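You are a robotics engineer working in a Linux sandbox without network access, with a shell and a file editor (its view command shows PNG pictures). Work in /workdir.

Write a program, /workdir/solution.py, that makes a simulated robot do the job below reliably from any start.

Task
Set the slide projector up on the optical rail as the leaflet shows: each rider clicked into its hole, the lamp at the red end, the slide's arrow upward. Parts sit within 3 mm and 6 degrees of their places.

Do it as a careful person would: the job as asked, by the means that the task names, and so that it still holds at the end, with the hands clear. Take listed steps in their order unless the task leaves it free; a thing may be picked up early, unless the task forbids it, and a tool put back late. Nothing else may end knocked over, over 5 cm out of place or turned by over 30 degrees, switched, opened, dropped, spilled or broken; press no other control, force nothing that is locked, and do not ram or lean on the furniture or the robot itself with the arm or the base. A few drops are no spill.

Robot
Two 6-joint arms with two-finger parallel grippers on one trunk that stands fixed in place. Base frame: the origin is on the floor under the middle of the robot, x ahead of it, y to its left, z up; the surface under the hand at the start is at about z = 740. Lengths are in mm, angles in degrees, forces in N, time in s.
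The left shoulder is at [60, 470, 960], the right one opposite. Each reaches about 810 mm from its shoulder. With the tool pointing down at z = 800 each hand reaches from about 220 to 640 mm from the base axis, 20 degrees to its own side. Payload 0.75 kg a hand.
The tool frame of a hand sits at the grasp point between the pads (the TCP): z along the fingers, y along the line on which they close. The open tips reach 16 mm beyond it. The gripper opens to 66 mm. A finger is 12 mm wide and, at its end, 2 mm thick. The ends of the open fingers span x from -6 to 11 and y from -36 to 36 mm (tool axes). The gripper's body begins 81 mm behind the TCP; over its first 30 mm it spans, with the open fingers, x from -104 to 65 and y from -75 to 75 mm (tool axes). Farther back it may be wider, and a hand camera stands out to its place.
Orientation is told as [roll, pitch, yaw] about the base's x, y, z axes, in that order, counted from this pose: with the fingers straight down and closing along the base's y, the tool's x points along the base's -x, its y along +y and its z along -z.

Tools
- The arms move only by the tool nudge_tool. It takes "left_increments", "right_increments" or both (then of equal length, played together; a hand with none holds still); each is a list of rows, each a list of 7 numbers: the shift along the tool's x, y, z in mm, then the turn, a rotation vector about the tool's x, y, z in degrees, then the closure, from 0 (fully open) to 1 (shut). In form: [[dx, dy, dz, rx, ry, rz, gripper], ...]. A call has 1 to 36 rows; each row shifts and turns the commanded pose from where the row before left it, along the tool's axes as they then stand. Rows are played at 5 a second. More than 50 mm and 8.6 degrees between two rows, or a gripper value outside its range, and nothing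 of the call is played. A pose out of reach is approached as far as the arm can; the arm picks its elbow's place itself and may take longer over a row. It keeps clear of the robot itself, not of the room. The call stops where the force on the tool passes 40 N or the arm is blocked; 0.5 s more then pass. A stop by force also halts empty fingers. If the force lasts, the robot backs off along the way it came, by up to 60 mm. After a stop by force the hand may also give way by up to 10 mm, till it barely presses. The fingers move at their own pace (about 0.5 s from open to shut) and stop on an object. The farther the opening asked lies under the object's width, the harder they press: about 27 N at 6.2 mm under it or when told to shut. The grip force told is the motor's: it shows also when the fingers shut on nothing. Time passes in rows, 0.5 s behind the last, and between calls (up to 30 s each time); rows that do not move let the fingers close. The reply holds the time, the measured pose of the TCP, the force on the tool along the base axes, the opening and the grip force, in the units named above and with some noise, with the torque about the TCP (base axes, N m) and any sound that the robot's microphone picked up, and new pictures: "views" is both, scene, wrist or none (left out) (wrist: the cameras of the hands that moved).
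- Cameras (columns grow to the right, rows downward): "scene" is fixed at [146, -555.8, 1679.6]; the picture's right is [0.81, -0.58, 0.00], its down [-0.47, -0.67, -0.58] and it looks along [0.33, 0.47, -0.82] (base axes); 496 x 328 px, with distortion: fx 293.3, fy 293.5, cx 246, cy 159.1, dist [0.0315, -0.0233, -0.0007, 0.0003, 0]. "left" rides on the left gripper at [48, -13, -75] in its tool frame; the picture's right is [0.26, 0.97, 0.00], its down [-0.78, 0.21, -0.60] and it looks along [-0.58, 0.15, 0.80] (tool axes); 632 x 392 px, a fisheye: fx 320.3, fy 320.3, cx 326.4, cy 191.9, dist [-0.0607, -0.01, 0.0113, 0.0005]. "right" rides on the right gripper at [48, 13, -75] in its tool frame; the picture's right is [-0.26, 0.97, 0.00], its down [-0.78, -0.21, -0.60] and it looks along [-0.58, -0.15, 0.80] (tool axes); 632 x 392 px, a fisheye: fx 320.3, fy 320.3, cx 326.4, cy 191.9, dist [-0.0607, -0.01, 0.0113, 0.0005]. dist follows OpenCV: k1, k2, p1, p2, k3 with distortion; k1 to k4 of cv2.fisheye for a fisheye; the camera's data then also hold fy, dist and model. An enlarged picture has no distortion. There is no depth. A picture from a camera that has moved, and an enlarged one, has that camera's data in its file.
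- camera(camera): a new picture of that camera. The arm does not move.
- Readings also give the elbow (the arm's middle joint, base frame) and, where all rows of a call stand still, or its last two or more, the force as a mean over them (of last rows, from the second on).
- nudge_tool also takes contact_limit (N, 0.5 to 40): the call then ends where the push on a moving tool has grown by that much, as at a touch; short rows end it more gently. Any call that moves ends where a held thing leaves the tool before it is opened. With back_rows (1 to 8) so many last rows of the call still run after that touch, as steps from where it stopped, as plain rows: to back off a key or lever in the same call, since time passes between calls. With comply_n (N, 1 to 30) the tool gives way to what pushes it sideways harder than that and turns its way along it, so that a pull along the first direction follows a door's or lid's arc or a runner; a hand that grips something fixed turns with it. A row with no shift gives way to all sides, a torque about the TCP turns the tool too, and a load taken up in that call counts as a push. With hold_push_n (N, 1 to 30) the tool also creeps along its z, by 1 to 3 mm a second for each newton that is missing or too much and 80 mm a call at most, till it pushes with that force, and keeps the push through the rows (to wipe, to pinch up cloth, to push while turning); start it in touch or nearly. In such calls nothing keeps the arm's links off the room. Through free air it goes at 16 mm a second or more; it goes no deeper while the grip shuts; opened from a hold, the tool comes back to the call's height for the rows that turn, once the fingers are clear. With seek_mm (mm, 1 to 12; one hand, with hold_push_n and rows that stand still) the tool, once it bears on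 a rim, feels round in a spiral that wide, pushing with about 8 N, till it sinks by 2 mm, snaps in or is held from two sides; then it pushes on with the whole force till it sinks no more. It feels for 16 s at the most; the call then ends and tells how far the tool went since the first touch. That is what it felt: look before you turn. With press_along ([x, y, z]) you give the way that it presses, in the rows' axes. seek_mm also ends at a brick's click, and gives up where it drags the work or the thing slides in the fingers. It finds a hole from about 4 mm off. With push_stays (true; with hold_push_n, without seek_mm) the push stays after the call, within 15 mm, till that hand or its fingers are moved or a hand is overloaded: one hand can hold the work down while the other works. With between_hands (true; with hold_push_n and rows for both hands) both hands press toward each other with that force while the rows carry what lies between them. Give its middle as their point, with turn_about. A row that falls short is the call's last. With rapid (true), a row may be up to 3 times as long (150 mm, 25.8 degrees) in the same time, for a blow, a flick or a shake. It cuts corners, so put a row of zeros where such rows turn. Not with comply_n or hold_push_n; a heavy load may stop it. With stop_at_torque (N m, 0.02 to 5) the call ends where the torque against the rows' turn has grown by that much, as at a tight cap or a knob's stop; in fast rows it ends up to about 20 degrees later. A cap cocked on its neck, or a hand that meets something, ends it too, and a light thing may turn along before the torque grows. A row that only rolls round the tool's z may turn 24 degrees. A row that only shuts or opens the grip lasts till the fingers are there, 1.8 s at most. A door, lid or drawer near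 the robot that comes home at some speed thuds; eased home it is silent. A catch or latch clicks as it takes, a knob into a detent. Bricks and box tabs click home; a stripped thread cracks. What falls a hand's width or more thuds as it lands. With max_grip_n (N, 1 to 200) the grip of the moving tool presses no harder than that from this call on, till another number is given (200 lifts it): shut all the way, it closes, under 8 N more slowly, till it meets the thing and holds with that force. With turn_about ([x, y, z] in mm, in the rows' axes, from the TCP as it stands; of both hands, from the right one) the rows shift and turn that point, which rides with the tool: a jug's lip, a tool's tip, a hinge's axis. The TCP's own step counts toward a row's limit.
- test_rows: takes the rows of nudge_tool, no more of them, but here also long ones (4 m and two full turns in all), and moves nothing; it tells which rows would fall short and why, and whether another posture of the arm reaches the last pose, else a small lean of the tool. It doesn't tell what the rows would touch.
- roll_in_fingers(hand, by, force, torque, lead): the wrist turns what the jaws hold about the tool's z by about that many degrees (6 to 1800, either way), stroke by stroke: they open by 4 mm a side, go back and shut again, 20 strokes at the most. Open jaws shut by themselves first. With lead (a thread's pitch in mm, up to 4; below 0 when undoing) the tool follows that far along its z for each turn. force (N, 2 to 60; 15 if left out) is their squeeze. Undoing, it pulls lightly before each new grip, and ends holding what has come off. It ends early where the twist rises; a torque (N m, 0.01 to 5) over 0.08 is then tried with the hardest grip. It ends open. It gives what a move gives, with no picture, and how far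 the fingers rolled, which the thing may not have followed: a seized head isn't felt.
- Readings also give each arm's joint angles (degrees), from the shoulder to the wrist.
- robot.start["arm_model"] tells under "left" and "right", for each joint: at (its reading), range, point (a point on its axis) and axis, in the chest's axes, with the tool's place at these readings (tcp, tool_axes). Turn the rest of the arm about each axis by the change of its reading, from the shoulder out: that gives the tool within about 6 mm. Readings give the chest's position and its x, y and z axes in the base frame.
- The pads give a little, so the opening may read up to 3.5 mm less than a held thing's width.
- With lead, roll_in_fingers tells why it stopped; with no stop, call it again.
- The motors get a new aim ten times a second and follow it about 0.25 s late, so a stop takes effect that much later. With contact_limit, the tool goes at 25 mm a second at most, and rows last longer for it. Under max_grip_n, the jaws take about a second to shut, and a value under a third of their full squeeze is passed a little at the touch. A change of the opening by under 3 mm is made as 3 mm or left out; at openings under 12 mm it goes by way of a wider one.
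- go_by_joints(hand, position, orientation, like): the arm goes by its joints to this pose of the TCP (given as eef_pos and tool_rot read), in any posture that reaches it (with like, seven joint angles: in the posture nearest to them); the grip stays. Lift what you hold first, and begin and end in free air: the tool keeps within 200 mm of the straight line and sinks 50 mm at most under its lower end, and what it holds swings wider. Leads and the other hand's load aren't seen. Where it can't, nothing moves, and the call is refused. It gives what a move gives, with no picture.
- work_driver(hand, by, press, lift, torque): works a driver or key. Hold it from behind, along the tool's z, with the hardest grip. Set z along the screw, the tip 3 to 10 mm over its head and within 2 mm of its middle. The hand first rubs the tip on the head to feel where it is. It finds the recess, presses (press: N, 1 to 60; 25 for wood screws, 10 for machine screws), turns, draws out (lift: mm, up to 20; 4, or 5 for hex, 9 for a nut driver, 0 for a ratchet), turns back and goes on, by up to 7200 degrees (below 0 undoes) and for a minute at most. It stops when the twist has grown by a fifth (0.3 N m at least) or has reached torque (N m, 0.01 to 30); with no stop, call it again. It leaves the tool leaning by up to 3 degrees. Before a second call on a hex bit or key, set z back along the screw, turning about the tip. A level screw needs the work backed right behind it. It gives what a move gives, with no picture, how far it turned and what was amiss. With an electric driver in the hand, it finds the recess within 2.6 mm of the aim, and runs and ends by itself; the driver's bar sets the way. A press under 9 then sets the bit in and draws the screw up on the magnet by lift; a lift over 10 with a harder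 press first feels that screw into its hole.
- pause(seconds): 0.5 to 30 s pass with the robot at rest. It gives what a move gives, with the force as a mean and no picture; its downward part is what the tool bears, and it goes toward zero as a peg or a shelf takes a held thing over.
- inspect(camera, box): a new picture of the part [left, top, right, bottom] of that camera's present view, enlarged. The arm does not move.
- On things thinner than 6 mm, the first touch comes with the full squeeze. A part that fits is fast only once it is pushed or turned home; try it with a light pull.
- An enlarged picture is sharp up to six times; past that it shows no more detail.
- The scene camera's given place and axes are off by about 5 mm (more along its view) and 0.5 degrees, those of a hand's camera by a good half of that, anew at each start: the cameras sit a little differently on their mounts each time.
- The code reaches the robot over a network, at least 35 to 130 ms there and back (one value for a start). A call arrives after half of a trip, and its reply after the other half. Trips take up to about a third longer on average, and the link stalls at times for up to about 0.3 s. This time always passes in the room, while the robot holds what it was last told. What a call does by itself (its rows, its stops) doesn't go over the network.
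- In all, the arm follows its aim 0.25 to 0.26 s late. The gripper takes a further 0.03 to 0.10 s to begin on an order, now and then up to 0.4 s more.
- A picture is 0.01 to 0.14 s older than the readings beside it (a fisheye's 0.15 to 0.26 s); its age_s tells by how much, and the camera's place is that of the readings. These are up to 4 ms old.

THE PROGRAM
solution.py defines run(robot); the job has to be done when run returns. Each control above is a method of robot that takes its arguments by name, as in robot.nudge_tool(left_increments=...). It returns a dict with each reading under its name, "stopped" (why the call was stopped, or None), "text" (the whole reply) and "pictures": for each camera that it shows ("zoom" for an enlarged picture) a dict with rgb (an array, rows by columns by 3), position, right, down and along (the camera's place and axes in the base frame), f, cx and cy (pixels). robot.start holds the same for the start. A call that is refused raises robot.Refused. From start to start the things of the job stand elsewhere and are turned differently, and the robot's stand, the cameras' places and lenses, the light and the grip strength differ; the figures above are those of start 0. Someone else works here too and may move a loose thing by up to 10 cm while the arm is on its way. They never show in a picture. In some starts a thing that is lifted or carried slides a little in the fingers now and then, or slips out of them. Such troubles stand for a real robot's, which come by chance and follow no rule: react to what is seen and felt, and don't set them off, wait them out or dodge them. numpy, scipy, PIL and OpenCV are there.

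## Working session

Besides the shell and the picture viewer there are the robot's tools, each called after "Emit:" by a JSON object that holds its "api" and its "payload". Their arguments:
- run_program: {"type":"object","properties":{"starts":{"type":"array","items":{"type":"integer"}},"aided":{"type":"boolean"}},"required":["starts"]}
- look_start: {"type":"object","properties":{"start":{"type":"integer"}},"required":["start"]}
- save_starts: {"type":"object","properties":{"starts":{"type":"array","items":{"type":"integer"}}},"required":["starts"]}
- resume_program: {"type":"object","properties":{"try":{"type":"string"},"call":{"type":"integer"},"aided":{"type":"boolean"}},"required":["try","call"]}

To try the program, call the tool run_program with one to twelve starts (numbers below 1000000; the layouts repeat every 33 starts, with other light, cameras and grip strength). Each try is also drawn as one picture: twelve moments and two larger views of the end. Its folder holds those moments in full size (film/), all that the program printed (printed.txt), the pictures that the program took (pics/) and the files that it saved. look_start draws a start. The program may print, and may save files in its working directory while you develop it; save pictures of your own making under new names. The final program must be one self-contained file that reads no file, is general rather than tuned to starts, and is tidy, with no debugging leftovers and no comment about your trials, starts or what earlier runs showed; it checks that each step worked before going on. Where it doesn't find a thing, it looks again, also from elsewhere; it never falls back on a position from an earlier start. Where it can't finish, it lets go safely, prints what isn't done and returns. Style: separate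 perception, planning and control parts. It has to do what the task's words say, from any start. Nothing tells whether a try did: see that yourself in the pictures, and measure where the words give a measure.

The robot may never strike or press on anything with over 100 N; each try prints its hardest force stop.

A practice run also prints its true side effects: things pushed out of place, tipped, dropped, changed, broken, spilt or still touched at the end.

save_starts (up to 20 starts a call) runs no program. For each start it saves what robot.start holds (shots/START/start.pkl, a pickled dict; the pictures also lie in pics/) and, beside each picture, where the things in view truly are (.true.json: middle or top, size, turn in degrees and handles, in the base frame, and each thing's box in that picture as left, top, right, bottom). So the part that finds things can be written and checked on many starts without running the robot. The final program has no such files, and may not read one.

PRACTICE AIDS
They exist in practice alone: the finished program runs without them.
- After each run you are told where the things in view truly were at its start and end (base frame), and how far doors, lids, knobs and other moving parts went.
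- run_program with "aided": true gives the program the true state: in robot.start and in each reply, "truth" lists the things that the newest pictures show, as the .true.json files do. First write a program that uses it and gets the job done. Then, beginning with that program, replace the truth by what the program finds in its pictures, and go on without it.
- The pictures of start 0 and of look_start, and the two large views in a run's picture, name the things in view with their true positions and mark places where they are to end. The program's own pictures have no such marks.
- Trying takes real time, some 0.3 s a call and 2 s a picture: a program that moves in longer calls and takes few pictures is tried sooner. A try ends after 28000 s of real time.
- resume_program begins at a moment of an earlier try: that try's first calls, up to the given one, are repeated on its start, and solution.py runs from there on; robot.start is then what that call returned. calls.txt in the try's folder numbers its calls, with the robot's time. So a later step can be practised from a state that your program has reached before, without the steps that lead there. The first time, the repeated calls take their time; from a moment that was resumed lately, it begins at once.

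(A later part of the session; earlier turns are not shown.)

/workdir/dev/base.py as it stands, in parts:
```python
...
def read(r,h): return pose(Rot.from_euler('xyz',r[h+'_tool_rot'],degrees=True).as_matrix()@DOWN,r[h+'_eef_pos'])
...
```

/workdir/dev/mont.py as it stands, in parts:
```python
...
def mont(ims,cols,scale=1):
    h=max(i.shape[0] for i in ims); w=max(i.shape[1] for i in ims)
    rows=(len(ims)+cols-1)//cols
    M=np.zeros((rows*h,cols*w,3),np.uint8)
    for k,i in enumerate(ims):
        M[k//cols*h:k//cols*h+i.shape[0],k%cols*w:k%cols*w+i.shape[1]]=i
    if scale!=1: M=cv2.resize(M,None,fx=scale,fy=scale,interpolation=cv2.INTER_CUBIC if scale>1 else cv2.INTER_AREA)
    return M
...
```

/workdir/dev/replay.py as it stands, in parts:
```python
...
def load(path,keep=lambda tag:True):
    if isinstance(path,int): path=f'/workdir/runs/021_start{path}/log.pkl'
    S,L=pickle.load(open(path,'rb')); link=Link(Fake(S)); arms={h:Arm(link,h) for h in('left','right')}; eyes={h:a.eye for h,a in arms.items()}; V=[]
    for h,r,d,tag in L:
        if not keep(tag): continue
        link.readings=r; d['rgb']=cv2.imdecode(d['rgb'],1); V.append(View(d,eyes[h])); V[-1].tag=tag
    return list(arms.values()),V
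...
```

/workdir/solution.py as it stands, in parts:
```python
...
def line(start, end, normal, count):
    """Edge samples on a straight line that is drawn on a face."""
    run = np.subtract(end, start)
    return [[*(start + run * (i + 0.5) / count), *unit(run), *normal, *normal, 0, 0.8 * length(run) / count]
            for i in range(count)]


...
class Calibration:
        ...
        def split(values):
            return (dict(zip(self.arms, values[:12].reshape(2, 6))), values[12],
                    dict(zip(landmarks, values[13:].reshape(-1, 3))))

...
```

```bash
cd /workdir && cat src/70_scout.py src/80_hand.py src/90_job.py
```

```text
class Mover:
    """Takes one arm at a time across the table, with the other one parked."""

    PARK = [12, -5, 92, 0, 108, 0]

    def __init__(self, arms, scene):
        self.arms, self.scene = arms, scene
        self.away = set(arms)
        self.hold = None

    def move(self, arm, frame, rest=1):
        for other in self.away - {arm}:
            self.park(other)
        self.away.add(arm)
        self.fly(arm, frame, rest)

    def park(self, arm):
        self.fly(arm, arm.links.forward(self.PARK), 0)
        self.away.discard(arm)

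    def fly(self, arm, frame, rest):
        if self.scene.ground is None:
            return arm.travel([frame], rest=rest)
        skin, part = gripper_skin(arm.opening), None
        if self.hold and self.hold.arm is arm:
            part = self.hold.part
            skin = np.vstack([skin, *apply(inverse(self.hold.grasp), part.kind.shape.corners)])
        return arm.travel(route(arm, Obstacles(self.scene, part), frame, skin), rest=rest)


class Scout:
    """Moves the hand cameras about to find things."""

    LOOKOUTS = ((10, -22), (10, 3), (30, 0), (30, -22), (50, -15), (50, 5))
    OTHER_LOOKOUTS = ((18, 15), (18, -10), (40, -10), (40, 15), (58, -5))
    SIDES = ((25, 15), (-35, 20), (70, 5))

    def __init__(self, mover):
        self.mover, self.arms, self.scene = mover, mover.arms, mover.scene
        self.calibration = Calibration(self.arms)

    def look_round(self, arm, lookouts):
        views = []
        arm.set_fingers(FULL_OPENING)
        for swivel, tilt in lookouts:
            self.mover.move(arm, arm.links.forward([swivel, -5, 92, 0, 93 - tilt, 0]))
            views.append(arm.eye.glance())
        return views

    def go_to_see(self, arm, target, bearing, tilt, distance):
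        obstacles = self.scene.ground and Obstacles(self.scene)
        arm.set_fingers(FULL_OPENING)
        self.mover.move(arm, viewpoint(arm, obstacles, target, bearing, tilt, distance))

    def spot_rail(self, views):
        """The rail's pose as the best of these overviews shows it, with that view and its fit."""
        table, sightings = self.calibration.table, []
        for view in views:
            for guess in guess_rail(view, table):
                sightings.append((find_rail(view, [guess @ half for half in HALF_TURNS], 2.5), view))
                if is_rail(*sightings[-1]):
                    return sightings[-1]
        return None

    def calibrate(self, arm, views, landmark=None):
        """Finds the arm's joint offsets from the rail, seen from several sides. Adds these views to the others."""
        sighting = self.spot_rail(views[::-1]) or self.spot_rail(self.look_round(arm, self.OTHER_LOOKOUTS)[::-1])
        if sighting is None:
            raise Trouble("the rail was not found")
        fit, view = sighting
        calibration, landmark = self.calibration, landmark or Landmark(fit.frame, 0)
        calibration.add(view, landmark, fit)
        for bearing, tilt in ((60, 30), (0, 10), (-60, 30)):
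            self.go_to_see(arm, landmark.frame(calibration.table)[:3, 3] + 17 * EZ, bearing, tilt, 300)
            views.append(arm.eye.glance())
            fit = find_rail(views[-1], [landmark.frame(calibration.table)], 2)
            if fit.support > 0.62 and fit.count > 80:
                calibration.add(views[-1], landmark, fit)
        return landmark

    def survey(self):
        views, landmark = [], None
        for arm in self.arms:
            own = self.look_round(arm, self.LOOKOUTS)
            arm.eye.grey = table_colour(own, self.calibration.table)
            landmark = self.calibrate(arm, own, landmark)
            views += own
        self.scene.ground = Ground(views, self.calibration.table)
        self.scene.place_rail(landmark.frame(self.calibration.table))
        self.find_lost(views)

    def examine(self, kind, place):
        """Looks closely at a place, if need be from several sides. Gives the pose of the part there, or None."""
        arm, scene = nearest_arm(self.arms, place), self.scene
        for bearing, tilt in self.SIDES:
            self.go_to_see(arm, place, bearing, tilt, 270)
            view = arm.eye.study(place, kind.shape.radius + 35)
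            score, frame = recognise(view, kind, place, GROUND.at(scene.ground.heights, place), scene.neighbours(place))
            middle = apply(frame, kind.shape.middle)
            if score < 0.42 or any(length(part.middle - middle) < 15 for part in scene.parts if not part.lost):
                return None
            if score > CONVINCING + 0.1:
                return frame
            place = middle
        return None

    def find_lost(self, views, spare=3):
        """Examines the likeliest places for the lost parts, a few more of them than parts are lost."""
        scene, tried = self.scene, []
        for _ in range(1 + spare):
            leads = []
            for kind, count in Counter(part.kind for part in scene.parts if part.lost).items():
                places = (place for place in propose(views, kind, scene.ground, scene.solids())
                          if all(other is not kind or length(spot[:2] - place[:2]) > 25 for other, spot in tried))
                leads += [(kind, place) for place in itertools.islice(places, count)]
            tried += leads
            side = next(iter(self.mover.away), self.arms[0]).side
            for kind, place in sorted(leads, key=lambda lead: -side * lead[1][1]):
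                frame = self.examine(kind, place)
                if frame is not None:
                    part = next(part for part in scene.parts if part.lost and part.kind is kind)
                    part.frame, part.lost = frame, False

    def search_again(self):
        """Looks for what is lost: first round the place where it was last, then all over the table."""
        scene = self.scene
        for part in scene.parts:
            if part.lost and part.frame is not None:
                place, views = np.r_[part.middle[:2], scene.ground.table + 20], []
                arm = nearest_arm(self.arms, place)
                for bearing, tilt in ((-40, 0), (40, 0)):
                    self.go_to_see(arm, place, bearing, tilt, 380)
                    views.append(arm.eye.glance())
                self.find_lost(views, 1)
        if any(part.lost for part in scene.parts):
            self.find_lost([view for arm in self.arms for view in self.look_round(arm, self.OTHER_LOOKOUTS)], 5)

    def relocate_rail(self, arm):
        """Measures the rail's place anew, looking farther afield if it is not where it should be."""
        scene = self.scene
        self.go_to_see(arm, scene.rail.middle, 0, 5, 340)
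        view = arm.eye.glance()
        sighting = find_rail(view, [scene.rail.frame @ spin(z=yaw) for yaw in (-8, 0, 8)], 2), view
        if not is_rail(*sighting):
            sighting = self.spot_rail([view]) or self.spot_rail(self.look_round(arm, self.OTHER_LOOKOUTS[2:]))
        if sighting is None:
            raise Trouble("the rail was not found")
        scene.place_rail(sighting[0].frame)
class Handler:
    """Picks parts up, puts them down and seats them, steering by the camera of the same hand."""

    HOVER = 14.0
    PROBES = ((0, 0), (0, 0), (0.9, 0), (-0.9, 0), (0, 0.9), (0, -0.9))

    def __init__(self, mover):
        self.mover, self.scene = mover, mover.scene

    def sight(self, arm, part, deviations):
        """Measures a loose part's pose from close by."""
        shape, scene = part.kind.shape, self.scene
        view = arm.eye.glance() if part is scene.rail else arm.eye.study(part.corners, 15)
        others = scene.neighbours(part.middle, part) + ([] if part.seat else fixtures(part.kind, part.frame))
        fit = view.match(shape, part.frame, deviations, others)
        if (fit.support if part is scene.rail else belief(view, part.kind, fit, others)) < CONVINCING:
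            part.lost, part.seat = True, None
            raise Trouble(f"the {part.kind.name} is not where it was")
        part.frame = fit.frame

    def grip(self, hold):
        """Goes to a part and closes the fingers on it."""
        arm, part = hold.arm, hold.part
        arm.set_fingers(opening_for(hold.width))
        self.mover.move(arm, part.frame @ hold.grasp @ shift(z=-STAND_OFF - 10))
        self.sight(arm, part, [6, 6, 6, 2, 2, 2.5])
        part.setbacks[arm, hold.pinch] += 1
        arm.travel([part.frame @ hold.grasp @ shift(z=-STAND_OFF + 5)], 12, rest=1)
        tight = opening_for(hold.width) - hold.width < 12
        if tight:
            self.sight(arm, part, [1.5, 1.5, 1.5, 1, 1, 1])
        for back in (30, 22, 14, 7, 0) if tight else (27, 14, 5, 0):
            arm.inch(PAD, apply(part.frame @ hold.grasp, PAD - back * EZ), (1, 1, 0.7))
        hold.grasp = inverse(part.frame) @ arm.pose
        arm.set_fingers(0, rest=2)
        if not -4 < arm.opening - hold.width < 2.5 or arm.opening < 1.2:
            raise Trouble(f"the fingers did not close right on the {part.kind.name}")
        part.setbacks[arm, hold.pinch] -= 1

    def pick(self, hold):
        arm, part = hold.arm, hold.part
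        self.grip(hold)
        stands = [] if part.seat else fixtures(part.kind, part.frame)
        rise = part.kind.entry + 8 if part.seat else 26
        self.mover.hold, part.seat = hold, None
        self.scene.empty_fixtures += stands
        self.shift_load(apply(arm.pose, self.tip), np.linspace(0, rise, 4)[1:])
        self.weigh_up(arm.eye.study(self.load_corners(), 8))

    @property
    def tip(self):
        """The middle of the held part's foot, in the tool frame."""
        return inverse(self.mover.hold.grasp)[:3, 3]

    def load_corners(self):
        hold = self.mover.hold
        hold.part.frame = hold.arm.pose @ inverse(hold.grasp)
        return hold.part.corners

    def shift_load(self, base, heights, rest=1):
        """Takes the held part's foot to these heights over a point, one after the other."""
        for index, height in enumerate(heights, 1):
            self.mover.hold.arm.inch(self.tip, base + height * EZ, rest=rest * (index == len(heights)))

    def has_load(self):
        hold = self.mover.hold
        return hold is not None and hold.arm.opening > max(hold.width - 5, 1.2)

    def weigh_up(self, view):
        """Measures how the held part sits in the fingers."""
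        hold = self.mover.hold
        arm, part = hold.arm, hold.part
        for deviations in ([1.5, 1.5, 1.5, 2, 3, 2], [6, 2, 6, 4, 14, 4]) if self.has_load() else ():
            fit = view.match(part.kind.shape, arm.pose @ inverse(hold.grasp),
                             spread_at(shift(*-PAD) @ inverse(hold.grasp), deviations))
            if belief(view, part.kind, fit) > CONVINCING - 0.08:
                part.frame, hold.grasp = fit.frame, inverse(fit.frame) @ arm.pose
                return
        raise Trouble(f"the {part.kind.name} does not sit in the fingers as it should")

    def release(self, arm, width):
        arm.set_fingers(opening_for(width), rest=1)
        self.mover.hold = None
        arm.travel([arm.links.pulled_in(arm.pose @ shift(z=-back)) for back in (15, 30, STAND_OFF)], 16, rest=1)

    def set_down(self, frame):
        hold = self.mover.hold
        self.mover.move(hold.arm, shift(z=22) @ frame @ hold.grasp)
        self.weigh_up(hold.arm.eye.study(self.load_corners(), 8))
        self.lower(apply(frame, hold.part.kind.shape.corners)[..., 2].min())

    def lower(self, floor):
        """Lets the held part straight down to this height and lets go of it."""
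        hold = self.mover.hold
        drop = self.load_corners()[:, 2].min() - floor
        self.shift_load(apply(hold.arm.pose, self.tip) - drop * EZ, (min(drop, 10), 3, -2), rest=0)
        self.load_corners()
        self.release(hold.arm, hold.width)

    def find_seat(self, view, seat, expected, deviations, others=()):
        """Measures a seat's pose from the rail and what is on it."""
        fit = view.match(self.scene.assembly(seat), expected, deviations, others)
        if fit.support < 0.52:
            self.scene.rail.lost = True
            raise Trouble("the rail is not where it was")
        self.scene.place_rail(fit.frame @ inverse(seat.frame))
        return fit.frame

    def line_up(self, stop, place, deviations, close):
        """Measures the held part and its seat in one picture. Gives the seat's pose."""
        hold = self.mover.hold
        corners = self.load_corners()
        view = hold.arm.eye.study([*corners, place[:3, 3] - 20 * EZ], 30) if close else hold.arm.eye.glance()
        self.weigh_up(view)
        return self.find_seat(view, stop.seat, place, deviations, [(hold.part.kind.shape, hold.part.frame)])

    def offer(self, goal, entry):
        """Lowers the held part onto the seat's rim, steering all the way. Tells whether it went in."""
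        arm = self.mover.hold.arm
        gap = apply(arm.pose, self.tip)[2] - goal[2] - entry
        for _ in range(8):
            gap = 2.5 + 0.55 * (gap - 2.5)
            self.shift_load(goal, [entry + gap], rest=0)
            miss = apply(arm.pose, self.tip) - goal
            gap = min(gap, miss[2] - entry)
            if gap < 1 or (gap < 5 and length(miss[:2]) < 0.7):
                break
        self.shift_load(goal, [entry - 1.5, entry - 6], rest=0)
        return apply(arm.pose, self.tip)[2] - goal[2] < entry - 3.5

    def push_home(self, goal):
        """Slides the held part down its seat and presses it: a rider till it clicks, other parts lightly."""
        hold = self.mover.hold
        arm, clicks = hold.arm, hold.arm.clicks
        height = apply(arm.pose, self.tip)[2] - goal[2]
        while hold.part.kind is not RIDER and height > 1:
            self.shift_load(goal, [max(height - 8, -1)], rest=0)
            before, height = height, apply(arm.pose, self.tip)[2] - goal[2]
            if before - height < 2:
                break
        for force in (14, 24, 32) if hold.part.kind is RIDER else (6,):
            if arm.clicks == clicks:
                arm.lean([-share * force * EZ for share in (0.7, 1)], self.tip)
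        arm.lean([-2 * EZ], self.tip)

    def insert(self, stop):
        hold, entry = self.mover.hold, self.mover.hold.part.kind.entry
        arm, place = hold.arm, self.scene.rail.frame @ stop.seat.frame
        twin = max(hold.part.kind.twins, key=lambda twin: (stop.twist @ twin)[2, 2] + 0.1 * np.trace(twin))
        hold.grasp, twist = inverse(twin) @ hold.grasp, stop.twist @ twin
        self.mover.move(arm, shift(z=entry + self.HOVER + 14) @ place @ twist @ hold.grasp)
        place = self.line_up(stop, place, [5, 5, 4, 0.8, 0.8, 1.5], close=False)
        for probe in self.PROBES:
            arm.travel([shift(z=entry + self.HOVER) @ place @ twist @ hold.grasp], 10, rest=1)
            place = self.line_up(stop, place, [1.5, 1.5, 1.5, 0.5, 0.5, 0.7], close=True)
            if self.offer(apply(place, (*probe, 0)), entry):
                break
            self.shift_load(apply(arm.pose, self.tip), [12, self.HOVER + 10], rest=0)
        else:
            raise Trouble(f"the {stop.seat.name} did not go in")
        self.push_home(place[:3, 3])
        self.load_corners()
        self.release(arm, hold.width)
        self.confirm(arm, hold.part, stop.seat, twist, place)

    def confirm(self, arm, part, seat, twist, place):
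        """Checks in a picture that a part is home in its seat."""
        part.seat, part.frame = None, place @ twist
        view = arm.eye.study([*part.corners, place[:3, 3] - 20 * EZ], 30)
        place = self.find_seat(view, seat, place, [3, 3, 2, 0.7, 0.7, 1], [(part.kind.shape, part.frame)])
        others = [(self.scene.assembly(seat), place)]
        fit = view.match(part.kind.shape, place @ twist, [1.5, 1.5, 3, 2, 2, 2], others)
        part.frame, miss = fit.frame, step_between(place @ twist, fit.frame)
        part.lost = belief(view, part.kind, fit, others) < CONVINCING
        if part.lost or length(miss[:3]) > 2.2 or length(miss[3:]) > 5:
            raise Trouble(f"the {seat.name} is not home")
        part.seat, part.twist = seat, twist

    def haul(self, hold, frames):
        """Slides the rail along these poses, bearing most of its weight."""
        arm, rail = hold.arm, hold.part
        planned = rail.frame
        self.grip(hold)
        rail.lost = True
        grasp = inverse(planned) @ arm.pose
        arm.travel([shift(z=8) @ frame @ grasp for frame in frames], 14)
        arm.travel([frames[-1] @ grasp], 8)
        self.scene.place_rail(arm.pose @ inverse(hold.grasp))
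        arm.lean([np.zeros(3)], PAD)
        self.release(arm, hold.width)
        rail.lost = True
# =============================================================================
# The job
# =============================================================================

class Builder:
    """Works through the leaflet, and gets out of trouble where a step fails."""

    TRIES = 7
    HARDEST = 45.0

    def __init__(self, robot):
        link = Link(robot)
        self.arms = [Arm(link, "left"), Arm(link, "right")]
        self.scene = Scene()
        self.mover = Mover(self.arms, self.scene)
        self.scout, self.handler = Scout(self.mover), Handler(self.mover)

    def persist(self, step, *arguments):
        """Repeats a step till it says that nothing is left to do."""
        for _ in range(self.TRIES):
            try:
                self.recover()
                if step(*arguments):
                    return
            except Trouble as trouble:
                print(f"Trying again: {trouble}.")
                self.shaken = True

    def recover(self):
        """Gets the hands clear after trouble and finds the rail again if need be."""
        mover, scene, hold = self.mover, self.scene, self.mover.hold
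        if self.shaken:
            self.shaken = False
            if hold and not self.handler.has_load():
                self.handler.load_corners()
                hold.part.lost, mover.hold = True, None
            for arm in list(mover.away):
                if not mover.hold and arm.pose[2, 3] < scene.ground.table + 170:
                    self.handler.release(arm, arm.opening)
        if scene.rail.lost:
            free = [arm for arm in self.arms if not (mover.hold and mover.hold.arm is arm)]
            self.scout.relocate_rail(nearest_arm(free, scene.rail.middle))

    def carry(self, parts, goals_of):
        """Takes the handiest of these parts one leg toward its goals. Gives the stop, or None if there is no way."""
        scene, handler = self.scene, self.handler
        if self.mover.hold is None:
            leg = min((plan_carry(scene, part, self.arms, goals_of(part)) for part in parts), key=lambda leg: leg.cost)
            if leg.cost > self.HARDEST:
                return None
            handler.pick(leg.hold)
        hold = self.mover.hold
        leg = plan_carry(scene, hold.part, self.arms, goals_of(hold.part), hold)
        if leg.cost > self.HARDEST:
            raise Trouble(f"the {hold.part.kind.name} cannot be put anywhere as it is held")
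        if leg.stop.seat:
            handler.insert(leg.stop)
        else:
            handler.set_down(leg.stop.frame)
        return leg.stop

    def bring_rail(self):
        move = RailPlanner(self.scene, self.arms).next_move()
        if move is None:
            return True
        hold, frames, blockers = move
        if not blockers:
            self.handler.haul(hold, frames)
            return False
        swept = np.any([length(GROUND.places - frame[:2, 3]) < 170 for frame in frames], axis=0)
        return self.carry(blockers, lambda part: [
            stop for stop in table_stops(self.scene, part, self.arms, swept) if stop.frame[2] @ part.frame[2] > 0]) is None

    def fill(self, seat):
        scene = self.scene
        if scene.is_done(seat) or not scene.is_ready(seat):
            return True
        if any(part.lost and part.kind is seat.kind for part in scene.parts) and not self.mover.hold:
            self.scout.search_again()
        parts = [part for part in scene.parts
                 if part.kind is seat.kind and not part.lost and not (part.seat and scene.is_done(part.seat))]
        if not parts:
            return True
        first = min(parts, key=lambda part: part.middle @ scene.rail.frame[:3, 0])
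        parts = [part for part in parts if nearest_arm(self.arms, part.middle) is nearest_arm(self.arms, first.middle)]
        return self.carry(parts, lambda part: [stop for stop in seat_stops(scene, part)
                                               if stop.seat is seat and seat.accepts(part.kind, stop.twist)]) is None

    def build(self):
        self.shaken = False
        self.scout.survey()
        self.persist(self.bring_rail)
        for seat in self.scene.seats * 2:
            self.persist(self.fill, seat)
        for arm in self.arms:
            self.mover.park(arm)
        undone = [seat.name for seat in self.scene.seats if not self.scene.is_done(seat)]
        print("Not done: " + ", ".join(undone) if undone else "The projector is set up.")


def run(robot):
    Builder(robot).build()
```

```bash
cd /workdir && cat dev/hooks.py; cat mk.sh build.sh; cat dev/mv.py; cat dev/mont.py; ls runs dev
```

```text
# ---- dev hooks ----
import pickle as _pk, time as _tm, traceback as _tb
np.set_printoptions(precision=1, suppress=True, linewidth=200)
_S = {'n': 0, 'calls': 0, 't0': _tm.time(), 'link': None, 'log': [], 'depth': 0}
def _p(*a): print('[%4d %4.0fs r%4.0f]' % (_S['calls'], _S['link'].readings['time_s'] if _S['link'] else 0, _tm.time() - _S['t0']), *a, flush=True)
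def _wrap(cls, name, before=None, after=None):
    g = globals(); f = getattr(cls, name) if cls else g[name]
    def w(*a, **k):
        if before: before(*a, **k)
        r = f(*a, **k)
        if after: after(r, *a, **k)
        return r
    setattr(cls, name, w) if cls else g.__setitem__(name, w)
def _call(r, link, tool, **k):
    _S['calls'] += 1; _S['link'] = link
    if r.get('truth'): _S['truth'] = r['truth']
    for l in r['text'].split('\n'):
        if l.startswith('heard'): _p('   ', l[:100])
    if r.get('stopped'): _p('    STOP', str(r['stopped'])[:200])
_wrap(Link, 'call', after=_call)
def _view(r, v, data, eye):
    v.number = _S['calls']; v.items = []
    _S['log'].append(('view', v.number, eye.arm.name, {a: b for a, b in eye.arm.link.readings.items() if a.startswith(('left', 'right'))}, {a: b for a, b in data.items() if a != 'rgb'}, eye.arm.offsets.copy(), eye.grey))
_wrap(View, '__init__', after=_view)
def _name(shape): return next((k.name for k in (RAIL, RIDER, LAMP, HOLDER, SCREEN, FILTER, CONDENSER, SLIDE, OBJECTIVE) if k.shape is shape), 'assembly')
def _draw(v, shape, frame, others=()):
    B = inverse(v.camera); _, px, n, sp = visible_edges(v, shape, B @ frame, [(s, B @ f) for s, f in others])
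    _S['log'].append(('draw', v.number, px.astype(np.float32), (n[:, ::-1] * [-1, 1] * np.maximum(sp[:, None] * .2, .5)).astype(np.float32)))
def _match(f, v, shape, frame, spread, others=()):
    k = next((k for k in (RAIL, RIDER, LAMP, HOLDER, SCREEN, FILTER, CONDENSER, SLIDE, OBJECTIVE) if k.shape is shape), None)
    _p('    match #%d %s sup %.2f n %d' % (v.number, _name(shape), f.support, f.count), 'col %.2f' % colour_share(v, k, f.frame, others) if k else '', step_between(frame, f.frame)); _draw(v, shape, f.frame, others)
    _S['log'].append(('match', v.number, k.name if k else (shape.low, shape.high, shape.edges.astype(np.float32)), frame, spread, [(s.low, s.high, g) for s, g in others], f.frame, f.support))
_wrap(View, 'match', after=_match)
def _rec(r, v, kind, place, *a):
    _p('  recognise #%d %s %.2f' % (v.number, kind.name, r[0]), apply(r[1], kind.shape.middle), 'tilt %.0f' % angle_between(r[1][:3, 2], EZ)); _draw(v, kind.shape, r[1])
_wrap(None, 'recognise', after=_rec)
def _hold(h, F): T = F @ h.grasp; return '%s pinch %d slant %.0f q %s' % (h.arm.name, h.pinch, -np.sign(T[2, 0]) * angle_between(T[:3, 2], -EZ), np.rint(h.arm.links.solve(T)).astype(int))
def _plan(l, scene, part, arms, goals, held=None):
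    _p('plan', part.kind.name, part.middle, 'held' if held else '', '%.1f' % l.cost, _hold(l.hold, part.frame), '->', l.stop.seat.name if l.stop.seat else l.stop.frame[:3, 3], '' if l.stop in goals else 'HALT', _hold(l.hold, l.stop.frame))
_wrap(None, 'plan_carry', after=_plan)
_wrap(RailPlanner, 'next_move', after=lambda m, p: _p('railplan', p.start, 'berth', p.berth(), *([] if m is None else ['to', m[1][-1][:2, 3], round(heading(m[1][-1][:3, 0])), _hold(m[0], m[1][0]), _hold(m[0], m[1][-1]), [b.middle for b in m[2]]])))
_wrap(Handler, 'grip', after=lambda r, h, hold: _p('  gripped %.1f' % hold.arm.opening, 'pad', apply(hold.grasp, PAD)))
def _miss(h, goal): a = h.mover.hold.arm; return apply(a.pose, h.tip) - goal, 'F', np.array(a.reading('ft_force'))
_wrap(Handler, 'offer', after=lambda r, h, goal, entry: _p('  offer', 'IN' if r else 'MISS', *_miss(h, goal)))
_wrap(Handler, 'push_home', after=lambda r, h, goal: _p('  home', *_miss(h, goal)))
_wrap(Handler, 'confirm', after=lambda r, h, arm, part, seat, *a: _p('SEATED', seat.name))
_wrap(Arm, 'inch', after=lambda r, a, pt, tg, *x, **k: _p('      inch z%.1f' % tg[2], apply(a.pose, pt) - tg, 'F', np.array(a.reading('ft_force'))))
_wrap(Arm, 'lean', after=lambda r, a, fs, pt, *x, **k: _p('      lean', fs[-1], apply(a.pose, pt), 'F', np.array(a.reading('ft_force'))))
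def _surveyed(r, s):
    _p('surveyed', [a.offsets for a in s.arms], '%.1f' % s.calibration.table, 'lost', [p.kind.name for p in s.scene.parts if p.lost])
    _pk.dump((vars(s.scene.ground), s.scene.rail.frame, [None if p.lost else p.frame for p in s.scene.parts], [(a.offsets, a.eye.grey) for a in s.arms]), open('scene.pkl', 'wb'))
_wrap(Scout, 'survey', after=_surveyed)
_run = run
def run(robot):
    try: _run(robot)
    except BaseException: print(_tb.format_exc()[-1500:])
    _pk.dump((robot.start, _S['log']), open('log.pkl', 'wb'))
#!/bin/bash
cd /workdir; ./build.sh; cat dev/sol.py dev/hooks.py > solution.py
#!/bin/bash
cd /workdir; python3 - <<'P'
import glob
open('dev/sol.py','w').write('\n\n'.join(open(f).read().rstrip()+'\n' for f in sorted(glob.glob('src/*.py'))))
P
import sys,glob; from mont import *
n=int(sys.argv[1]); pats=sys.argv[2].split(','); sc=float(sys.argv[3]) if len(sys.argv)>3 else .7; cols=int(sys.argv[4]) if len(sys.argv)>4 else 4
F=[f for p in pats for f in sorted(glob.glob(f'/workdir/runs/{n:03d}_*/{p}*')) if f.endswith(('png','jpg'))]; print([f.split('/')[-1] for f in F])
ims=[cv2.imread(f) for f in F]
for i,f in zip(ims,F): cv2.putText(i,f.split('/')[-1][:-4],(5,22),0,.7,(0,255,255),2)
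cv2.imwrite('/workdir/tmp/a.png',mont(ims,min(cols,len(ims)),sc))
import sys,pickle,cv2,numpy as np
def mont(ims,cols,scale=1):
    h=max(i.shape[0] for i in ims); w=max(i.shape[1] for i in ims)
    rows=(len(ims)+cols-1)//cols
    M=np.zeros((rows*h,cols*w,3),np.uint8)
    for k,i in enumerate(ims):
        M[k//cols*h:k//cols*h+i.shape[0],k%cols*w:k%cols*w+i.shape[1]]=i
    if scale!=1: M=cv2.resize(M,None,fx=scale,fy=scale,interpolation=cv2.INTER_CUBIC if scale>1 else cv2.INTER_AREA)
    return M
def save(n,rgb): cv2.imwrite(n,rgb[...,::-1])
def start(s): return pickle.load(open(f'/workdir/shots/{s}/start.pkl','rb'))
import json,glob
def truth(s):
    T={}
    for f in glob.glob(f'/workdir/shots/{s}/pics/*.true.json'):
        for t in json.load(open(f))['things']:
            T[(t['name'],tuple(t.get('centre',t.get('top',[]))))]=t
    return list(T.values())
def log(n): return pickle.load(open(glob.glob(f'/workdir/runs/{n:03d}_*/log.pkl')[0],'rb'))
def plot(series,w=600,h=240,title=''):
    im=np.full((h,w,3),255,np.uint8); S=[np.asarray(s,float) for s in series]
    lo=min(s.min() for s in S); hi=max(s.max() for s in S)+1e-9
    for k,s in enumerate(S):
        P=np.c_[np.linspace(10,w-10,len(s)),h-10-(s-lo)/(hi-lo)*(h-30)].astype(np.int32)
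        c=[(0,0,0),(255,0,0),(0,160,0),(0,0,255),(200,0,200),(0,180,180),(220,160,0),(128,128,128)][k%8]
        cv2.polylines(im,[P],False,c,1,cv2.LINE_AA)
        for p in P: cv2.circle(im,tuple(map(int,p)),1,c,-1)
    cv2.putText(im,f'{title} {lo:.2f}..{hi:.2f}',(5,14),0,.45,(0,0,0)); return im
dev:
__pycache__
base.py
cal21.pkl
ex.py
hooks.py
lsq.py
mont.py
mv.py
replay.py
sol.py
t1.py
t10.py
t11.py
t12.py
t13.py
t14.py
t15.py
t16.py
t17.py
t18.py
t19.py
t2.py
t20.py
t21.py
t3.py
t4.py
t5.py
t6.py
t7.py
t8.py
t9.py
viz.py

runs:
002_start0
004_start0
005_start0
006_start0
007_start3
008_start3
009_start5
010_start3
011_start3
012_start0
012_start3
013_start3
014_start3
015_start3
016_start3
017_start3
018_start5
019_start5
020_start2
020_start23
021_start34
021_start35
021_start36
021_start45
021_start46
021_start50
021_start56
021_start58
021_start63
```

```bash
cd /workdir && cat > dev/ov.py <<'E'
"""ov.py RUN[_startS] n1,n2,.. scale cols : overlay of the fits on the program's pictures -> tmp/a.png"""
import sys,glob; from mont import *
d=glob.glob(f'/workdir/runs/{sys.argv[1]}*')[0]; ns=[int(n) for n in sys.argv[2].split(',')]
sc=float(sys.argv[3]) if len(sys.argv)>3 else .8; cols=int(sys.argv[4]) if len(sys.argv)>4 else 3
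log=pickle.load(open(d+'/log.pkl','rb'))[1]
views=[e[1] for e in log if e[0]=='view']
pics=[f for f in sorted(glob.glob(d+'/pics/*.png'),key=lambda f:int(f.split('/')[-1].split('_')[0])) if not f.split('/')[-1].startswith('000')]
assert len(views)==len(pics),(len(views),len(pics))
ims=[]
for n in ns:
    raw=n<0; n=abs(n)
    im=cv2.imread(pics[views.index(n)]); k=640/im.shape[1]
    im=cv2.resize(im,None,fx=k,fy=k,interpolation=cv2.INTER_CUBIC if k>1 else cv2.INTER_AREA)
    for j,e in enumerate([e for e in log if e[0]=='draw' and e[1]==n and not raw]):
        c=[(0,255,0),(0,0,255),(255,0,255),(0,255,255),(255,255,0)][j%5]
        for p,t in zip(e[2],e[3]):
            a,b=((p-t+.5)*k-.5)*16,((p+t+.5)*k-.5)*16
            cv2.line(im,tuple(map(int,a)),tuple(map(int,b)),c,1,cv2.LINE_AA,4)
    cv2.putText(im,str(n),(5,22),0,.7,(0,255,255),2); ims.append(im)
cv2.imwrite('/workdir/tmp/a.png',mont(ims,min(cols,len(ims)),sc))
E
./mk.sh && python3 -c "import ast;ast.parse(open('solution.py').read())"; cat dev/replay.py
```

```text
from viz import *
import types,time
class Fake:
    Refused=KeyError
    def __init__(s,S): s.start=S
STARTS=[34,35,36,45,46,50,56,58,63]
def load(path,keep=lambda tag:True):
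    if isinstance(path,int): path=f'/workdir/runs/021_start{path}/log.pkl'
    S,L=pickle.load(open(path,'rb')); link=Link(Fake(S)); arms={h:Arm(link,h) for h in('left','right')}; eyes={h:a.eye for h,a in arms.items()}; V=[]
    for h,r,d,tag in L:
        if not keep(tag): continue
        link.readings=r; d['rgb']=cv2.imdecode(d['rgb'],1); V.append(View(d,eyes[h])); V[-1].tag=tag
    return list(arms.values()),V
def dr(v,items,**k): B=inverse(v.camera); return np.ascontiguousarray(draw(v,[(s,B@T) for s,T in items],**k)[::-1,::-1])
def loadc(s,keep=lambda t:isinstance(t,str)):
    arms,V=load(s,keep); o,table,rail=pickle.load(open('/workdir/dev/cal21.pkl','rb'))[s]
    for a,x in zip(arms,o): a.offsets=x
    return arms,V,table,rail
def gimg(m): return np.repeat(np.clip(255*np.asarray(m,float),0,255).astype(np.uint8)[::-1,::-1,None],3,2)
KINDS={'lamp':LAMP,'holder':HOLDER,'screen':SCREEN,'filter':FILTER,'blue':CONDENSER,'slide':SLIDE,'red':OBJECTIVE,'rider':RIDER,'rail':RAIL}
def kind_of(t): return next((k for n,k in KINDS.items() if n in t['name']),None)
def loadg(s,keep=lambda t:isinstance(t,str)):
    arms,V,table,rail=loadc(s,keep)
    for e in {v.eye for v in V}: e.grey=table_colour([v for v in V if v.eye is e and v.tag=='lookout'],table)
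    return arms,V,table,rail
def scene_of(path):
    g,rail,frames,cal=pickle.load(open(path,'rb')); sc=Scene(); sc.ground=Ground.__new__(Ground); sc.ground.__dict__.update(g); sc.place_rail(rail)
    for p,f in zip(sc.parts,frames): p.frame,p.lost=f,f is None
    return sc
def some_arms():
    link=Link(Fake(start(0))); return [Arm(link,'left'),Arm(link,'right')]
def hs(h,F): T=F@h.grasp; return '%s%d/%.0f'%(h.arm.name[0],h.pinch,-np.sign(T[2,0])*angle_between(T[:3,2],-EZ))
```

Emit:
{"api": "run_program", "payload": {"starts": [5]}}

```text
start 5: the program ran to its end; ended at 3468 s after 1803 calls; force stops 0; side effects: optics filter is still touched; picture: runs/022_start5/film.png
truly, at the start (base frame, mm): optical rail middle [425.0, 4.0, 757.0], turned -91.0 degrees; green lamp house middle [357.0, 420.0, 784.0], turned -90.0 degrees; black mount holder middle [537.0, 299.0, 787.0], turned -97.0 degrees; black mount holder middle [547.0, 374.0, 787.0], turned -97.0 degrees; black mount holder middle [553.0, -227.0, 787.0], turned -90.0 degrees; white screen middle [538.0, -382.0, 805.0], turned -90.0 degrees; yellow filter middle [557.0, 453.0, 774.0], turned -97.0 degrees; blue condenser lens middle [363.0, -382.0, 774.0], turned -90.0 degrees; orange arrow slide middle [363.0, -302.0, 774.0], turned -90.0 degrees; red projection lens middle [513.0, -302.0, 774.0], turned -90.0 degrees; grey rider middle [302.0, 158.0, 759.0], turned -51.0 degrees; grey rider middle [383.0, 302.0, 768.0], turned -85.0 degrees; grey rider middle [309.0, 350.0, 768.0], turned -14.0 degrees; grey rider middle [289.0, -130.0, 759.0], turned 99.0 degrees; grey rider middle [454.0, -245.0, 768.0], turned -101.0 degrees; left optics parts board middle [448.0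, 386.0, 753.0], turned -97.0 degrees
truly, at the end (base frame, mm): optical rail middle [349.0, -52.0, 762.0], turned -93.0 degrees; green lamp house middle [471.0, 81.0, 767.0], turned -100.0 degrees; black mount holder middle [347.0, -95.0, 826.0], turned -93.0 degrees; black mount holder middle [352.0, 19.0, 821.0], turned -92.0 degrees; black mount holder middle [553.0, -227.0, 787.0], turned -90.0 degrees; white screen middle [538.0, -382.0, 805.0], turned -90.0 degrees; yellow filter middle [333.0, 408.0, 1062.0], turned 167.0 degrees; blue condenser lens middle [363.0, -382.0, 774.0], turned -90.0 degrees; orange arrow slide middle [363.0, -302.0, 774.0], turned -90.0 degrees; red projection lens middle [513.0, -302.0, 774.0], turned -90.0 degrees; grey rider middle [350.0, -33.0, 786.0], turned -93.0 degrees; grey rider middle [356.0, 83.0, 781.0], turned -93.0 degrees; grey rider middle [352.0, 18.0, 784.0], turned -92.0 degrees; grey rider middle [307.0, -94.0, 756.0], turned 180.0 degrees; grey rider middle [347.0, -96.0, 789.0], turned -92.0 degrees; left optics parts board middle [450.0, 402.0, 753.0], turned -94.0 degrees
46 n 273 col 0.06 [ 1.7  7.4  5.6  0.6  1.8 -1.5]
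[1795 3446s r4011]     match #1795 rail sup 0.51 n 273 col 0.02 [-2.5 -7.3  5.  -0.5 -1.8 -1.4]
[1795 3446s r4011]     match #1795 rail sup 0.25 n 293 col 0.41 [ 5.1  7.9 -3.8  0.5 -1.7  0.2]
[1795 3446s r4012]     match #1795 rail sup 0.24 n 293 col 0.03 [ 4.8 29.   1.   3.4 -0.1  7.7]
[1795 3446s r4012]     match #1795 rail sup 0.52 n 131 col 0.00 [-2.1 10.6 13.   1.3  1.  -1.6]
[1795 3446s r4012]     match #1795 rail sup 0.50 n 155 col 0.03 [  1.  -10.5  13.1  -1.4  -0.9  -1.5]
[1801 3457s r4022]     match #1797 rail sup 0.44 n 247 col 0.02 [ 11.   84.2 -14.8   4.9  -0.4   1. ]
[1801 3457s r4022]     match #1797 rail sup 0.45 n 246 col 0.02 [-10.4 -84.1  -9.4  -4.8   0.8   1.1]
[1801 3457s r4023]     match #1797 rail sup 0.42 n 68 col 0.00 [10.3 -4.3  1.  -0.1 -1.4  1.1]
[1801 3457s r4023]     match #1797 rail sup 0.42 n 68 col 0.03 [ 26.8 -60.3  30.3  -6.2  -2.6   0.2]
[1801 3457s r4023]     match #1797 rail sup 0.26 n 248 col 0.10 [0.4 2.6 4.3 0.9 1.5 1.2]
[1801 3457s r4023]     match #1797 rail sup 0.23 n 235 col 0.00 [ 0.4 -1.  -0.2 -0.5 -0.4  1.4]
[1801 3457s r4024]     match #1799 rail sup 0.40 n 241 col 0.03 [ 8.7  1.  -1.9  2.  -0.6  1. ]
[1801 3457s r4024]     match #1799 rail sup 0.42 n 217 col 0.08 [-13.    0.7 -10.5  -1.5  -1.2   0.2]
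[1801 3457s r4024]     match #1799 rail sup 0.28 n 299 col 0.03 [ 5.4 -2.6 -4.2 -1.3 -1.4 -1. ]
[1801 3457s r4024]     match #1799 rail sup 0.32 n 299 col 0.03 [-6.   5.3  2.9  1.9  2.4 -1. ]
[1801 3457s r4025]     match #1799 rail sup 0.50 n 74 col 0.00 [  2.1   1.  -13.5  -1.8   0.7   0.8]
[1801 3457s r4025]     match #1799 rail sup 0.54 n 76 col 0.03 [19.1  2.8 -7.6  1.9 -2.4  1.7]
[1801 3457s r4025]     match #1801 rail sup 0.49 n 303 col 0.13 [ 0.6  2.9  4.7  0.7  0.9 -1.2]
[1801 3457s r4026]     match #1801 rail sup 0.52 n 303 col 0.03 [-2.6 -2.6  3.4 -0.4 -0.9 -1.1]
[1801 3457s r4026]     match #1801 rail sup 0.34 n 287 col 0.03 [-1.5  0.7  0.   1.4 -1.4 -0.2]
[1801 3457s r4026]     match #1801 rail sup 0.35 n 287 col 0.03 [-0.3  0.6  2.7 -0.1  2.   1. ]
[1801 3457s r4026]     match #1801 rail sup 0.31 n 235 col 0.03 [  2.2 -10.   -5.7  -2.    0.5   3.7]
[1801 3457s r4026]     match #1801 rail sup 0.31 n 237 col 0.03 [ -9.5  11.2 -11.8   2.7  -0.3   4.2]
Trying again: the rail was not found.
Not done: rider at station 5, holder at station 3, screen at station 5, yellow filter at station 1, blue lens at station 2, slide at station 3, red lens at station 4
```

```bash
cd /workdir; grep -v "inch\|match" runs/022_start5/printed.txt | cut -c1-190 | head -120
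```

```text
[  40   68s r  65]   recognise #40 screen 0.82 [ 539.7 -373.2  804.8] tilt 0
[  42   72s r  69]   recognise #42 blue lens 0.77 [ 366.5 -374.3  770.2] tilt 0
[  44   76s r  73]   recognise #44 slide 0.85 [ 365.3 -293.1  770.1] tilt 1
[  46   80s r  76]   recognise #46 red lens 0.83 [ 515.6 -291.1  770.1] tilt 1
[  48   83s r  79]   recognise #48 rider 0.79 [ 453.4 -237.3  769.1] tilt 0
[  50   86s r  82]   recognise #50 rider 0.82 [ 453.4 -237.1  769.1] tilt 0
[  52   89s r  86]   recognise #52 holder 0.79 [ 553.7 -216.2  784.9] tilt 1
[  54   94s r  90]   recognise #54 rider 0.69 [ 286.7 -124.2  759.9] tilt 0
[  57  104s r  97]   recognise #57 rider 0.82 [295.  161.5 758.8] tilt 0
[  59  108s r 100]   recognise #59 rider 0.91 [372.8 308.  767.8] tilt 0
[  61  112s r 104]   recognise #61 holder 0.89 [527.6 310.1 783.7] tilt 0
[  63  115s r 107]   recognise #63 holder 0.83 [535.3 385.  783.5] tilt 0
[  65  119s r 111]   recognise #65 lamp 0.81 [343.8 426.2 781. ] tilt 90
[  67  123s r 115]   recognise #67 yellow filter 0.83 [544.6 466.1 768.3] tilt 1
[  69  129s r 120]   recognise #69 rider 0.88 [297.4 354.4 767.9] tilt 0
[  69  129s r 120] surveyed [array([-1.3, -0.1,  0.7,  0.2,  3.5, -2.4]), array([ 0.1,  0. , -0.1,  2.6, -0.9, -2.2])] 739.1 lost []
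[  78  148s r 134]   gripped 43.4 pad [ 0.3 -0.2 25. ]
[  97  176s r 157]   gripped 29.9 pad [-0.3  0.9 20.8]
[ 100  182s r 163]       lean [0. 0. 0.] [356.5 -23.4 761.3] F [ 1.6 -1.4  1.3]
[ 104  187s r 168] railplan [355.9 -21.1 -90.3] berth None
[ 113  204s r 179]   gripped 43.4 pad [ 0.9 -0.2 25.2]
[ 126  217s r 193]   offer IN [-0.1  0.3  7. ] F [-1.1  1.6  5.8]
[ 127  219s r 194]       lean [ -0.  -0. -14.] [356.6 112.6 766.4] F [ 0.8 -1.6  8.8]
[ 128  220s r 196]       lean [ -0.  -0. -24.] [356.4 112.6 762.4] F [ 4.1 -6.3 15.1]
[ 129  221s r 197]     heard: snap
[ 129  221s r 197]       lean [ -0.  -0. -32.] [356.6 112.7 760.5] F [ 1.4 -0.6 25.2]
[ 130  223s r 199]       lean [-0. -0. -2.] [356.9 113.4 760.8] F [ 0.1 -0.3  1.3]
[ 130  223s r 199]   home [-0.   1.2 -0.3] F [ 0.1 -0.3  1.3]
[ 133  226s r 202] SEATED rider at station 1
[ 141  239s r 210]   gripped 43.6 pad [ 0.6 -1.4 25.8]
[ 146  244s r 215]     STOP stopped in row 5 (left hand): the held thing left the tool; the commanded pose is now the measured one
Trying again: the left arm was stopped: stopped in row 5 (left hand): the held thing left the tool; the commanded pose is now the measured one.
[ 155  264s r 229]   recognise #155 rider 0.60 [ 317.6 -152.9  766.5] tilt 166
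[ 157  270s r 232]   recognise #157 rider 0.44 [ 317.7 -140.   757.4] tilt 88
[ 159  276s r 237]   recognise #159 rider 0.45 [ 324.4 -153.9  768.2] tilt 164
[ 161  282s r 242]   recognise #161 rider 0.83 [ 350.4 -232.6  768.9] tilt 0
[ 186  328s r 276]   recognise #186 rider 0.80 [312.5 168.8 759.2] tilt 0
Trying again: the fingers did not close right on the rider.
[ 204  352s r 292]   gripped 31.0 pad [ 0.1  0.8 24.9]
[ 218  367s r 309]   offer MISS [0.8 0.2 9.1] F [-3.2  4.7  5.6]
[ 227  375s r 318]   offer IN [-0.4 -0.1  7.9] F [-4.6  5.8  4.6]
[ 228  376s r 319]       lean [ -0.  -0. -14.] [356.5  47.4 767.3] F [ 1.6 -1.5  7.7]
[ 229  378s r 321]       lean [ -0.  -0. -24.] [356.4  47.  765.3] F [ 1.5 -1.6 19.8]
[ 230  379s r 323]       lean [ -0.  -0. -32.] [356.3  47.  761.4] F [ 3.7 -5.1 24.2]
[ 231  381s r 326]       lean [-0. -0. -2.] [356.8  47.7 762.1] F [-0.8  0.   4.9]
[ 231  381s r 326]   home [-0.4  0.   0.2] F [-0.8  0.   4.9]
[ 234  384s r 329] SEATED rider at station 2
Trying again: the rider is not where it was.
[ 245  408s r 348]   recognise #245 rider 0.42 [ 449.7 -244.1  778.4] tilt 28
[ 248  416s r 354]   recognise #248 rider 0.81 [379.8 232.  758.2] tilt 0
[ 256  426s r 361]   gripped 43.6 pad [-0.1 -0.2 25.5]
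[ 269  440s r 381]   offer MISS [-0.  -0.7  9.3] F [-1.6  2.8  5.2]
[ 277  447s r 392]   offer MISS [ 0.1 -0.3  8.8] F [ 0.8 -1.6  2.9]
[ 289  458s r 407]   offer IN [0.2 1.6 6.9] F [-7.9 12.3  3. ]
[ 290  460s r 409]       lean [ -0.  -0. -14.] [356.9  -3.5 766.1] F [ 3.5 -6.5  9.2]
[ 291  461s r 412]       lean [ -0.  -0. -24.] [356.7  -4.  764.2] F [ 2.5 -5.  18.9]
[ 292  463s r 414]       lean [ -0.  -0. -32.] [357.1  -4.4 761.3] F [  8.9 -12.2  29.1]
[ 293  465s r 417]       lean [-0. -0. -2.] [357.7  -3.7 761.3] F [-0.4  1.2  0.7]
[ 293  465s r 417]   home [0.4 0.4 0. ] F [-0.4  1.2  0.7]
[ 296  468s r 421] SEATED rider at station 3
[ 305  484s r 431]   gripped 43.4 pad [ 0.3 -1.8 26.5]
[ 321  499s r 453]   offer IN [0.4 0.3 7.9] F [-1.9 -2.9  2.7]
[ 322  500s r 455]       lean [ -0.  -0. -14.] [356.2 -67.6 770.5] F [-0.7 -0.3  8.4]
[ 323  502s r 457]       lean [ -0.  -0. -24.] [356.4 -67.6 770.5] F [-1.6 -3.6 27.3]
[ 324  503s r 459]       lean [ -0.  -0. -32.] [356.4 -67.7 770.4] F [-0.4  0.4 31.6]
[ 325  505s r 462]       lean [-0. -0. -2.] [356.3 -67.5 770.3] F [-1.  -0.9  5.4]
[ 325  505s r 462]   home [ 0.6 -0.3  5.4] F [-1.  -0.9  5.4]
Trying again: the rider at station 4 is not home.
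[ 337  531s r 483]   recognise #337 rider 0.45 [315.8  98.9 753.4] tilt 165
[ 339  537s r 487]   recognise #339 rider 0.56 [356.9  84.8 755.2] tilt 6
[ 341  543s r 492]   recognise #341 rider 0.48 [358.2  76.2 762. ] tilt 169
[ 343  548s r 497]   recognise #343 rider 0.18 [410.8 282.3 774.9] tilt 101
[ 366  586s r 530]   recognise #366 rider 0.45 [ 658.3 -176.5  764.9] tilt 110
[ 368  590s r 534]   recognise #368 rider 0.52 [ 681.5 -151.1  751.5] tilt 91
[ 370  595s r 538]   recognise #370 rider 0.50 [ 650.5 -152.2  757.9] tilt 88
[ 372  602s r 544]   recognise #372 rider 0.50 [ 318.  -155.9  763.6] tilt 166
[ 374  607s r 548]   recognise #374 rider 0.48 [ 328.3 -139.1  743.1] tilt 18
[ 376  613s r 554]   recognise #376 rider 0.52 [ 322.6 -159.2  770.1] tilt 73
[ 378  618s r 559]   recognise #378 rider 0.50 [ 667.1 -140.6  775. ] tilt 106
[ 380  624s r 563]   recognise #380 rider 0.53 [ 664.3 -168.2  743.4] tilt 82
[ 382  629s r 568]   recognise #382 rider 0.48 [ 656.7 -144.   762.5] tilt 108
[ 383  635s r 572]     STOP stopped in row 20 (right hand): the arm was blocked; the commanded pose is now the measured one
Trying again: the right arm was stopped: stopped in row 20 (right hand): the arm was blocked; the commanded pose is now the measured one.
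[ 390  657s r 588]   recognise #390 rider 0.45 [322.4  96.6 752.2] tilt 5
[ 392  662s r 593]   recognise #392 rider 0.59 [352.9  96.7 768.3] tilt 100
[ 394  669s r 597]   recognise #394 rider 0.47 [321.1  94.5 762.9] tilt 156
[ 396  672s r 601]   recognise #396 rider 0.24 [443.3 279.5 757.6] tilt 16
[ 419  711s r 633]   recognise #419 rider 0.46 [ 658.2 -175.8  764.3] tilt 110
[ 421  715s r 637]   recognise #421 rider 0.61 [ 657.7 -162.9  745.6] tilt 84
[ 423  721s r 641]   recognise #423 rider 0.45 [ 635.7 -128.4  763.5] tilt 25
[ 425  727s r 648]   recognise #425 rider 0.50 [ 318.1 -153.9  762.8] tilt 171
[ 427  733s r 652]   recognise #427 rider 0.48 [ 324.8 -140.9  748.2] tilt 18
[ 429  739s r 657]   recognise #429 rider 0.82 [ 354.8 -156.7  746.3] tilt 178
[ 437  749s r 665]   gripped 43.4 pad [-0.8  0.  26.5]
[ 455  767s r 694]   offer MISS [ 2.6  0.7 10. ] F [-0.1 -5.1 15.5]
[ 464  777s r 707]   offer IN [0.4 0.8 8.4] F [-3.3 -4.8  2.5]
[ 465  778s r 709]       lean [ -0.  -0. -14.] [355.5 -65.1 768.9] F [1.7 3.5 6.8]
[ 466  779s r 711]       lean [ -0.  -0. -24.] [355.8 -65.1 766.9] F [ 1.3  4.9 19.4]
[ 467  780s r 714]       lean [ -0.  -0. -32.] [355.8 -66.7 762.5] F [ 3.8  6.1 24. ]
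[ 468  782s r 717]       lean [-0. -0. -2.] [355.9 -66.9 762.1] F [-0.4  1.2  1.9]
[ 468  782s r 717]   home [ 0.7 -1.8 -2.2] F [-0.4  1.2  1.9]
Trying again: the rider at station 4 is not home.
[ 481  797s r 730]   gripped 43.4 pad [-1.8  0.2 25.9]
[ 482  798s r 732]     heard: snap
[ 492  808s r 751]   offer IN [ 1.4 -2.2  6.5] F [  6.    6.8 -12.4]
[ 493  810s r 754]       lean [ -0.  -0. -14.] [345.9 -86.4 777.8] F [ 1.9  3.6 -6.8]
[ 494  811s r 756]       lean [ -0.  -0. -24.] [343.7 -91.7 770.8] F [ 3.3  3.8 -2. ]
[ 495  812s r 758]       lean [ -0.  -0. -32.] [343.9 -91.9 770.6] F [ 1.3  3.8 15.8]
[ 496  814s r 761]       lean [-0. -0. -2.] [343.8 -91.8 770.5] F [ 0.5  0.8 -6.8]
[ 496  814s r 761]   home [-2.3 -9.1 -3.2] F [ 0.5  0.8 -6.8]
[ 499  817s r 765] SEATED rider at station 4
[ 508  837s r 782]   gripped 49.3 pad [ 3.1  0.1 82.6]
[ 527  863s r 806]   gripped 49.3 pad [-4.3  0.5 74.5]
[ 540  879s r 823]   offer MISS [ 2.9 -4.6 18.1] F [ 1.8 -2.4  0.1]
[ 554  892s r 836]   offer MISS [ 0.   0.1 17.2] F [ 4.  -6.1 -0.4]
[ 562  900s r 844]   offer MISS [ 1.2 -1.5 18. ] F [ 3.1 -6.5 11. ]
[ 570  908s r 853]   offer IN [-0.8  2.4  9.5] F [  7.  -12.1   0.6]
[ 573  911s r 858]       lean [-0. -0. -6.] [350.5  87.3 779. ] F [-0.3  0.8  3.7]
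[ 574  912s r 860]       lean [-0. -0. -2.] [350.4  87.5 779. ] F [-3.7  8.   0.7]
[ 574  912s r 860]   home [ 0.5 -1.5 -1.3] F [-3.7  8.   0.7]
```

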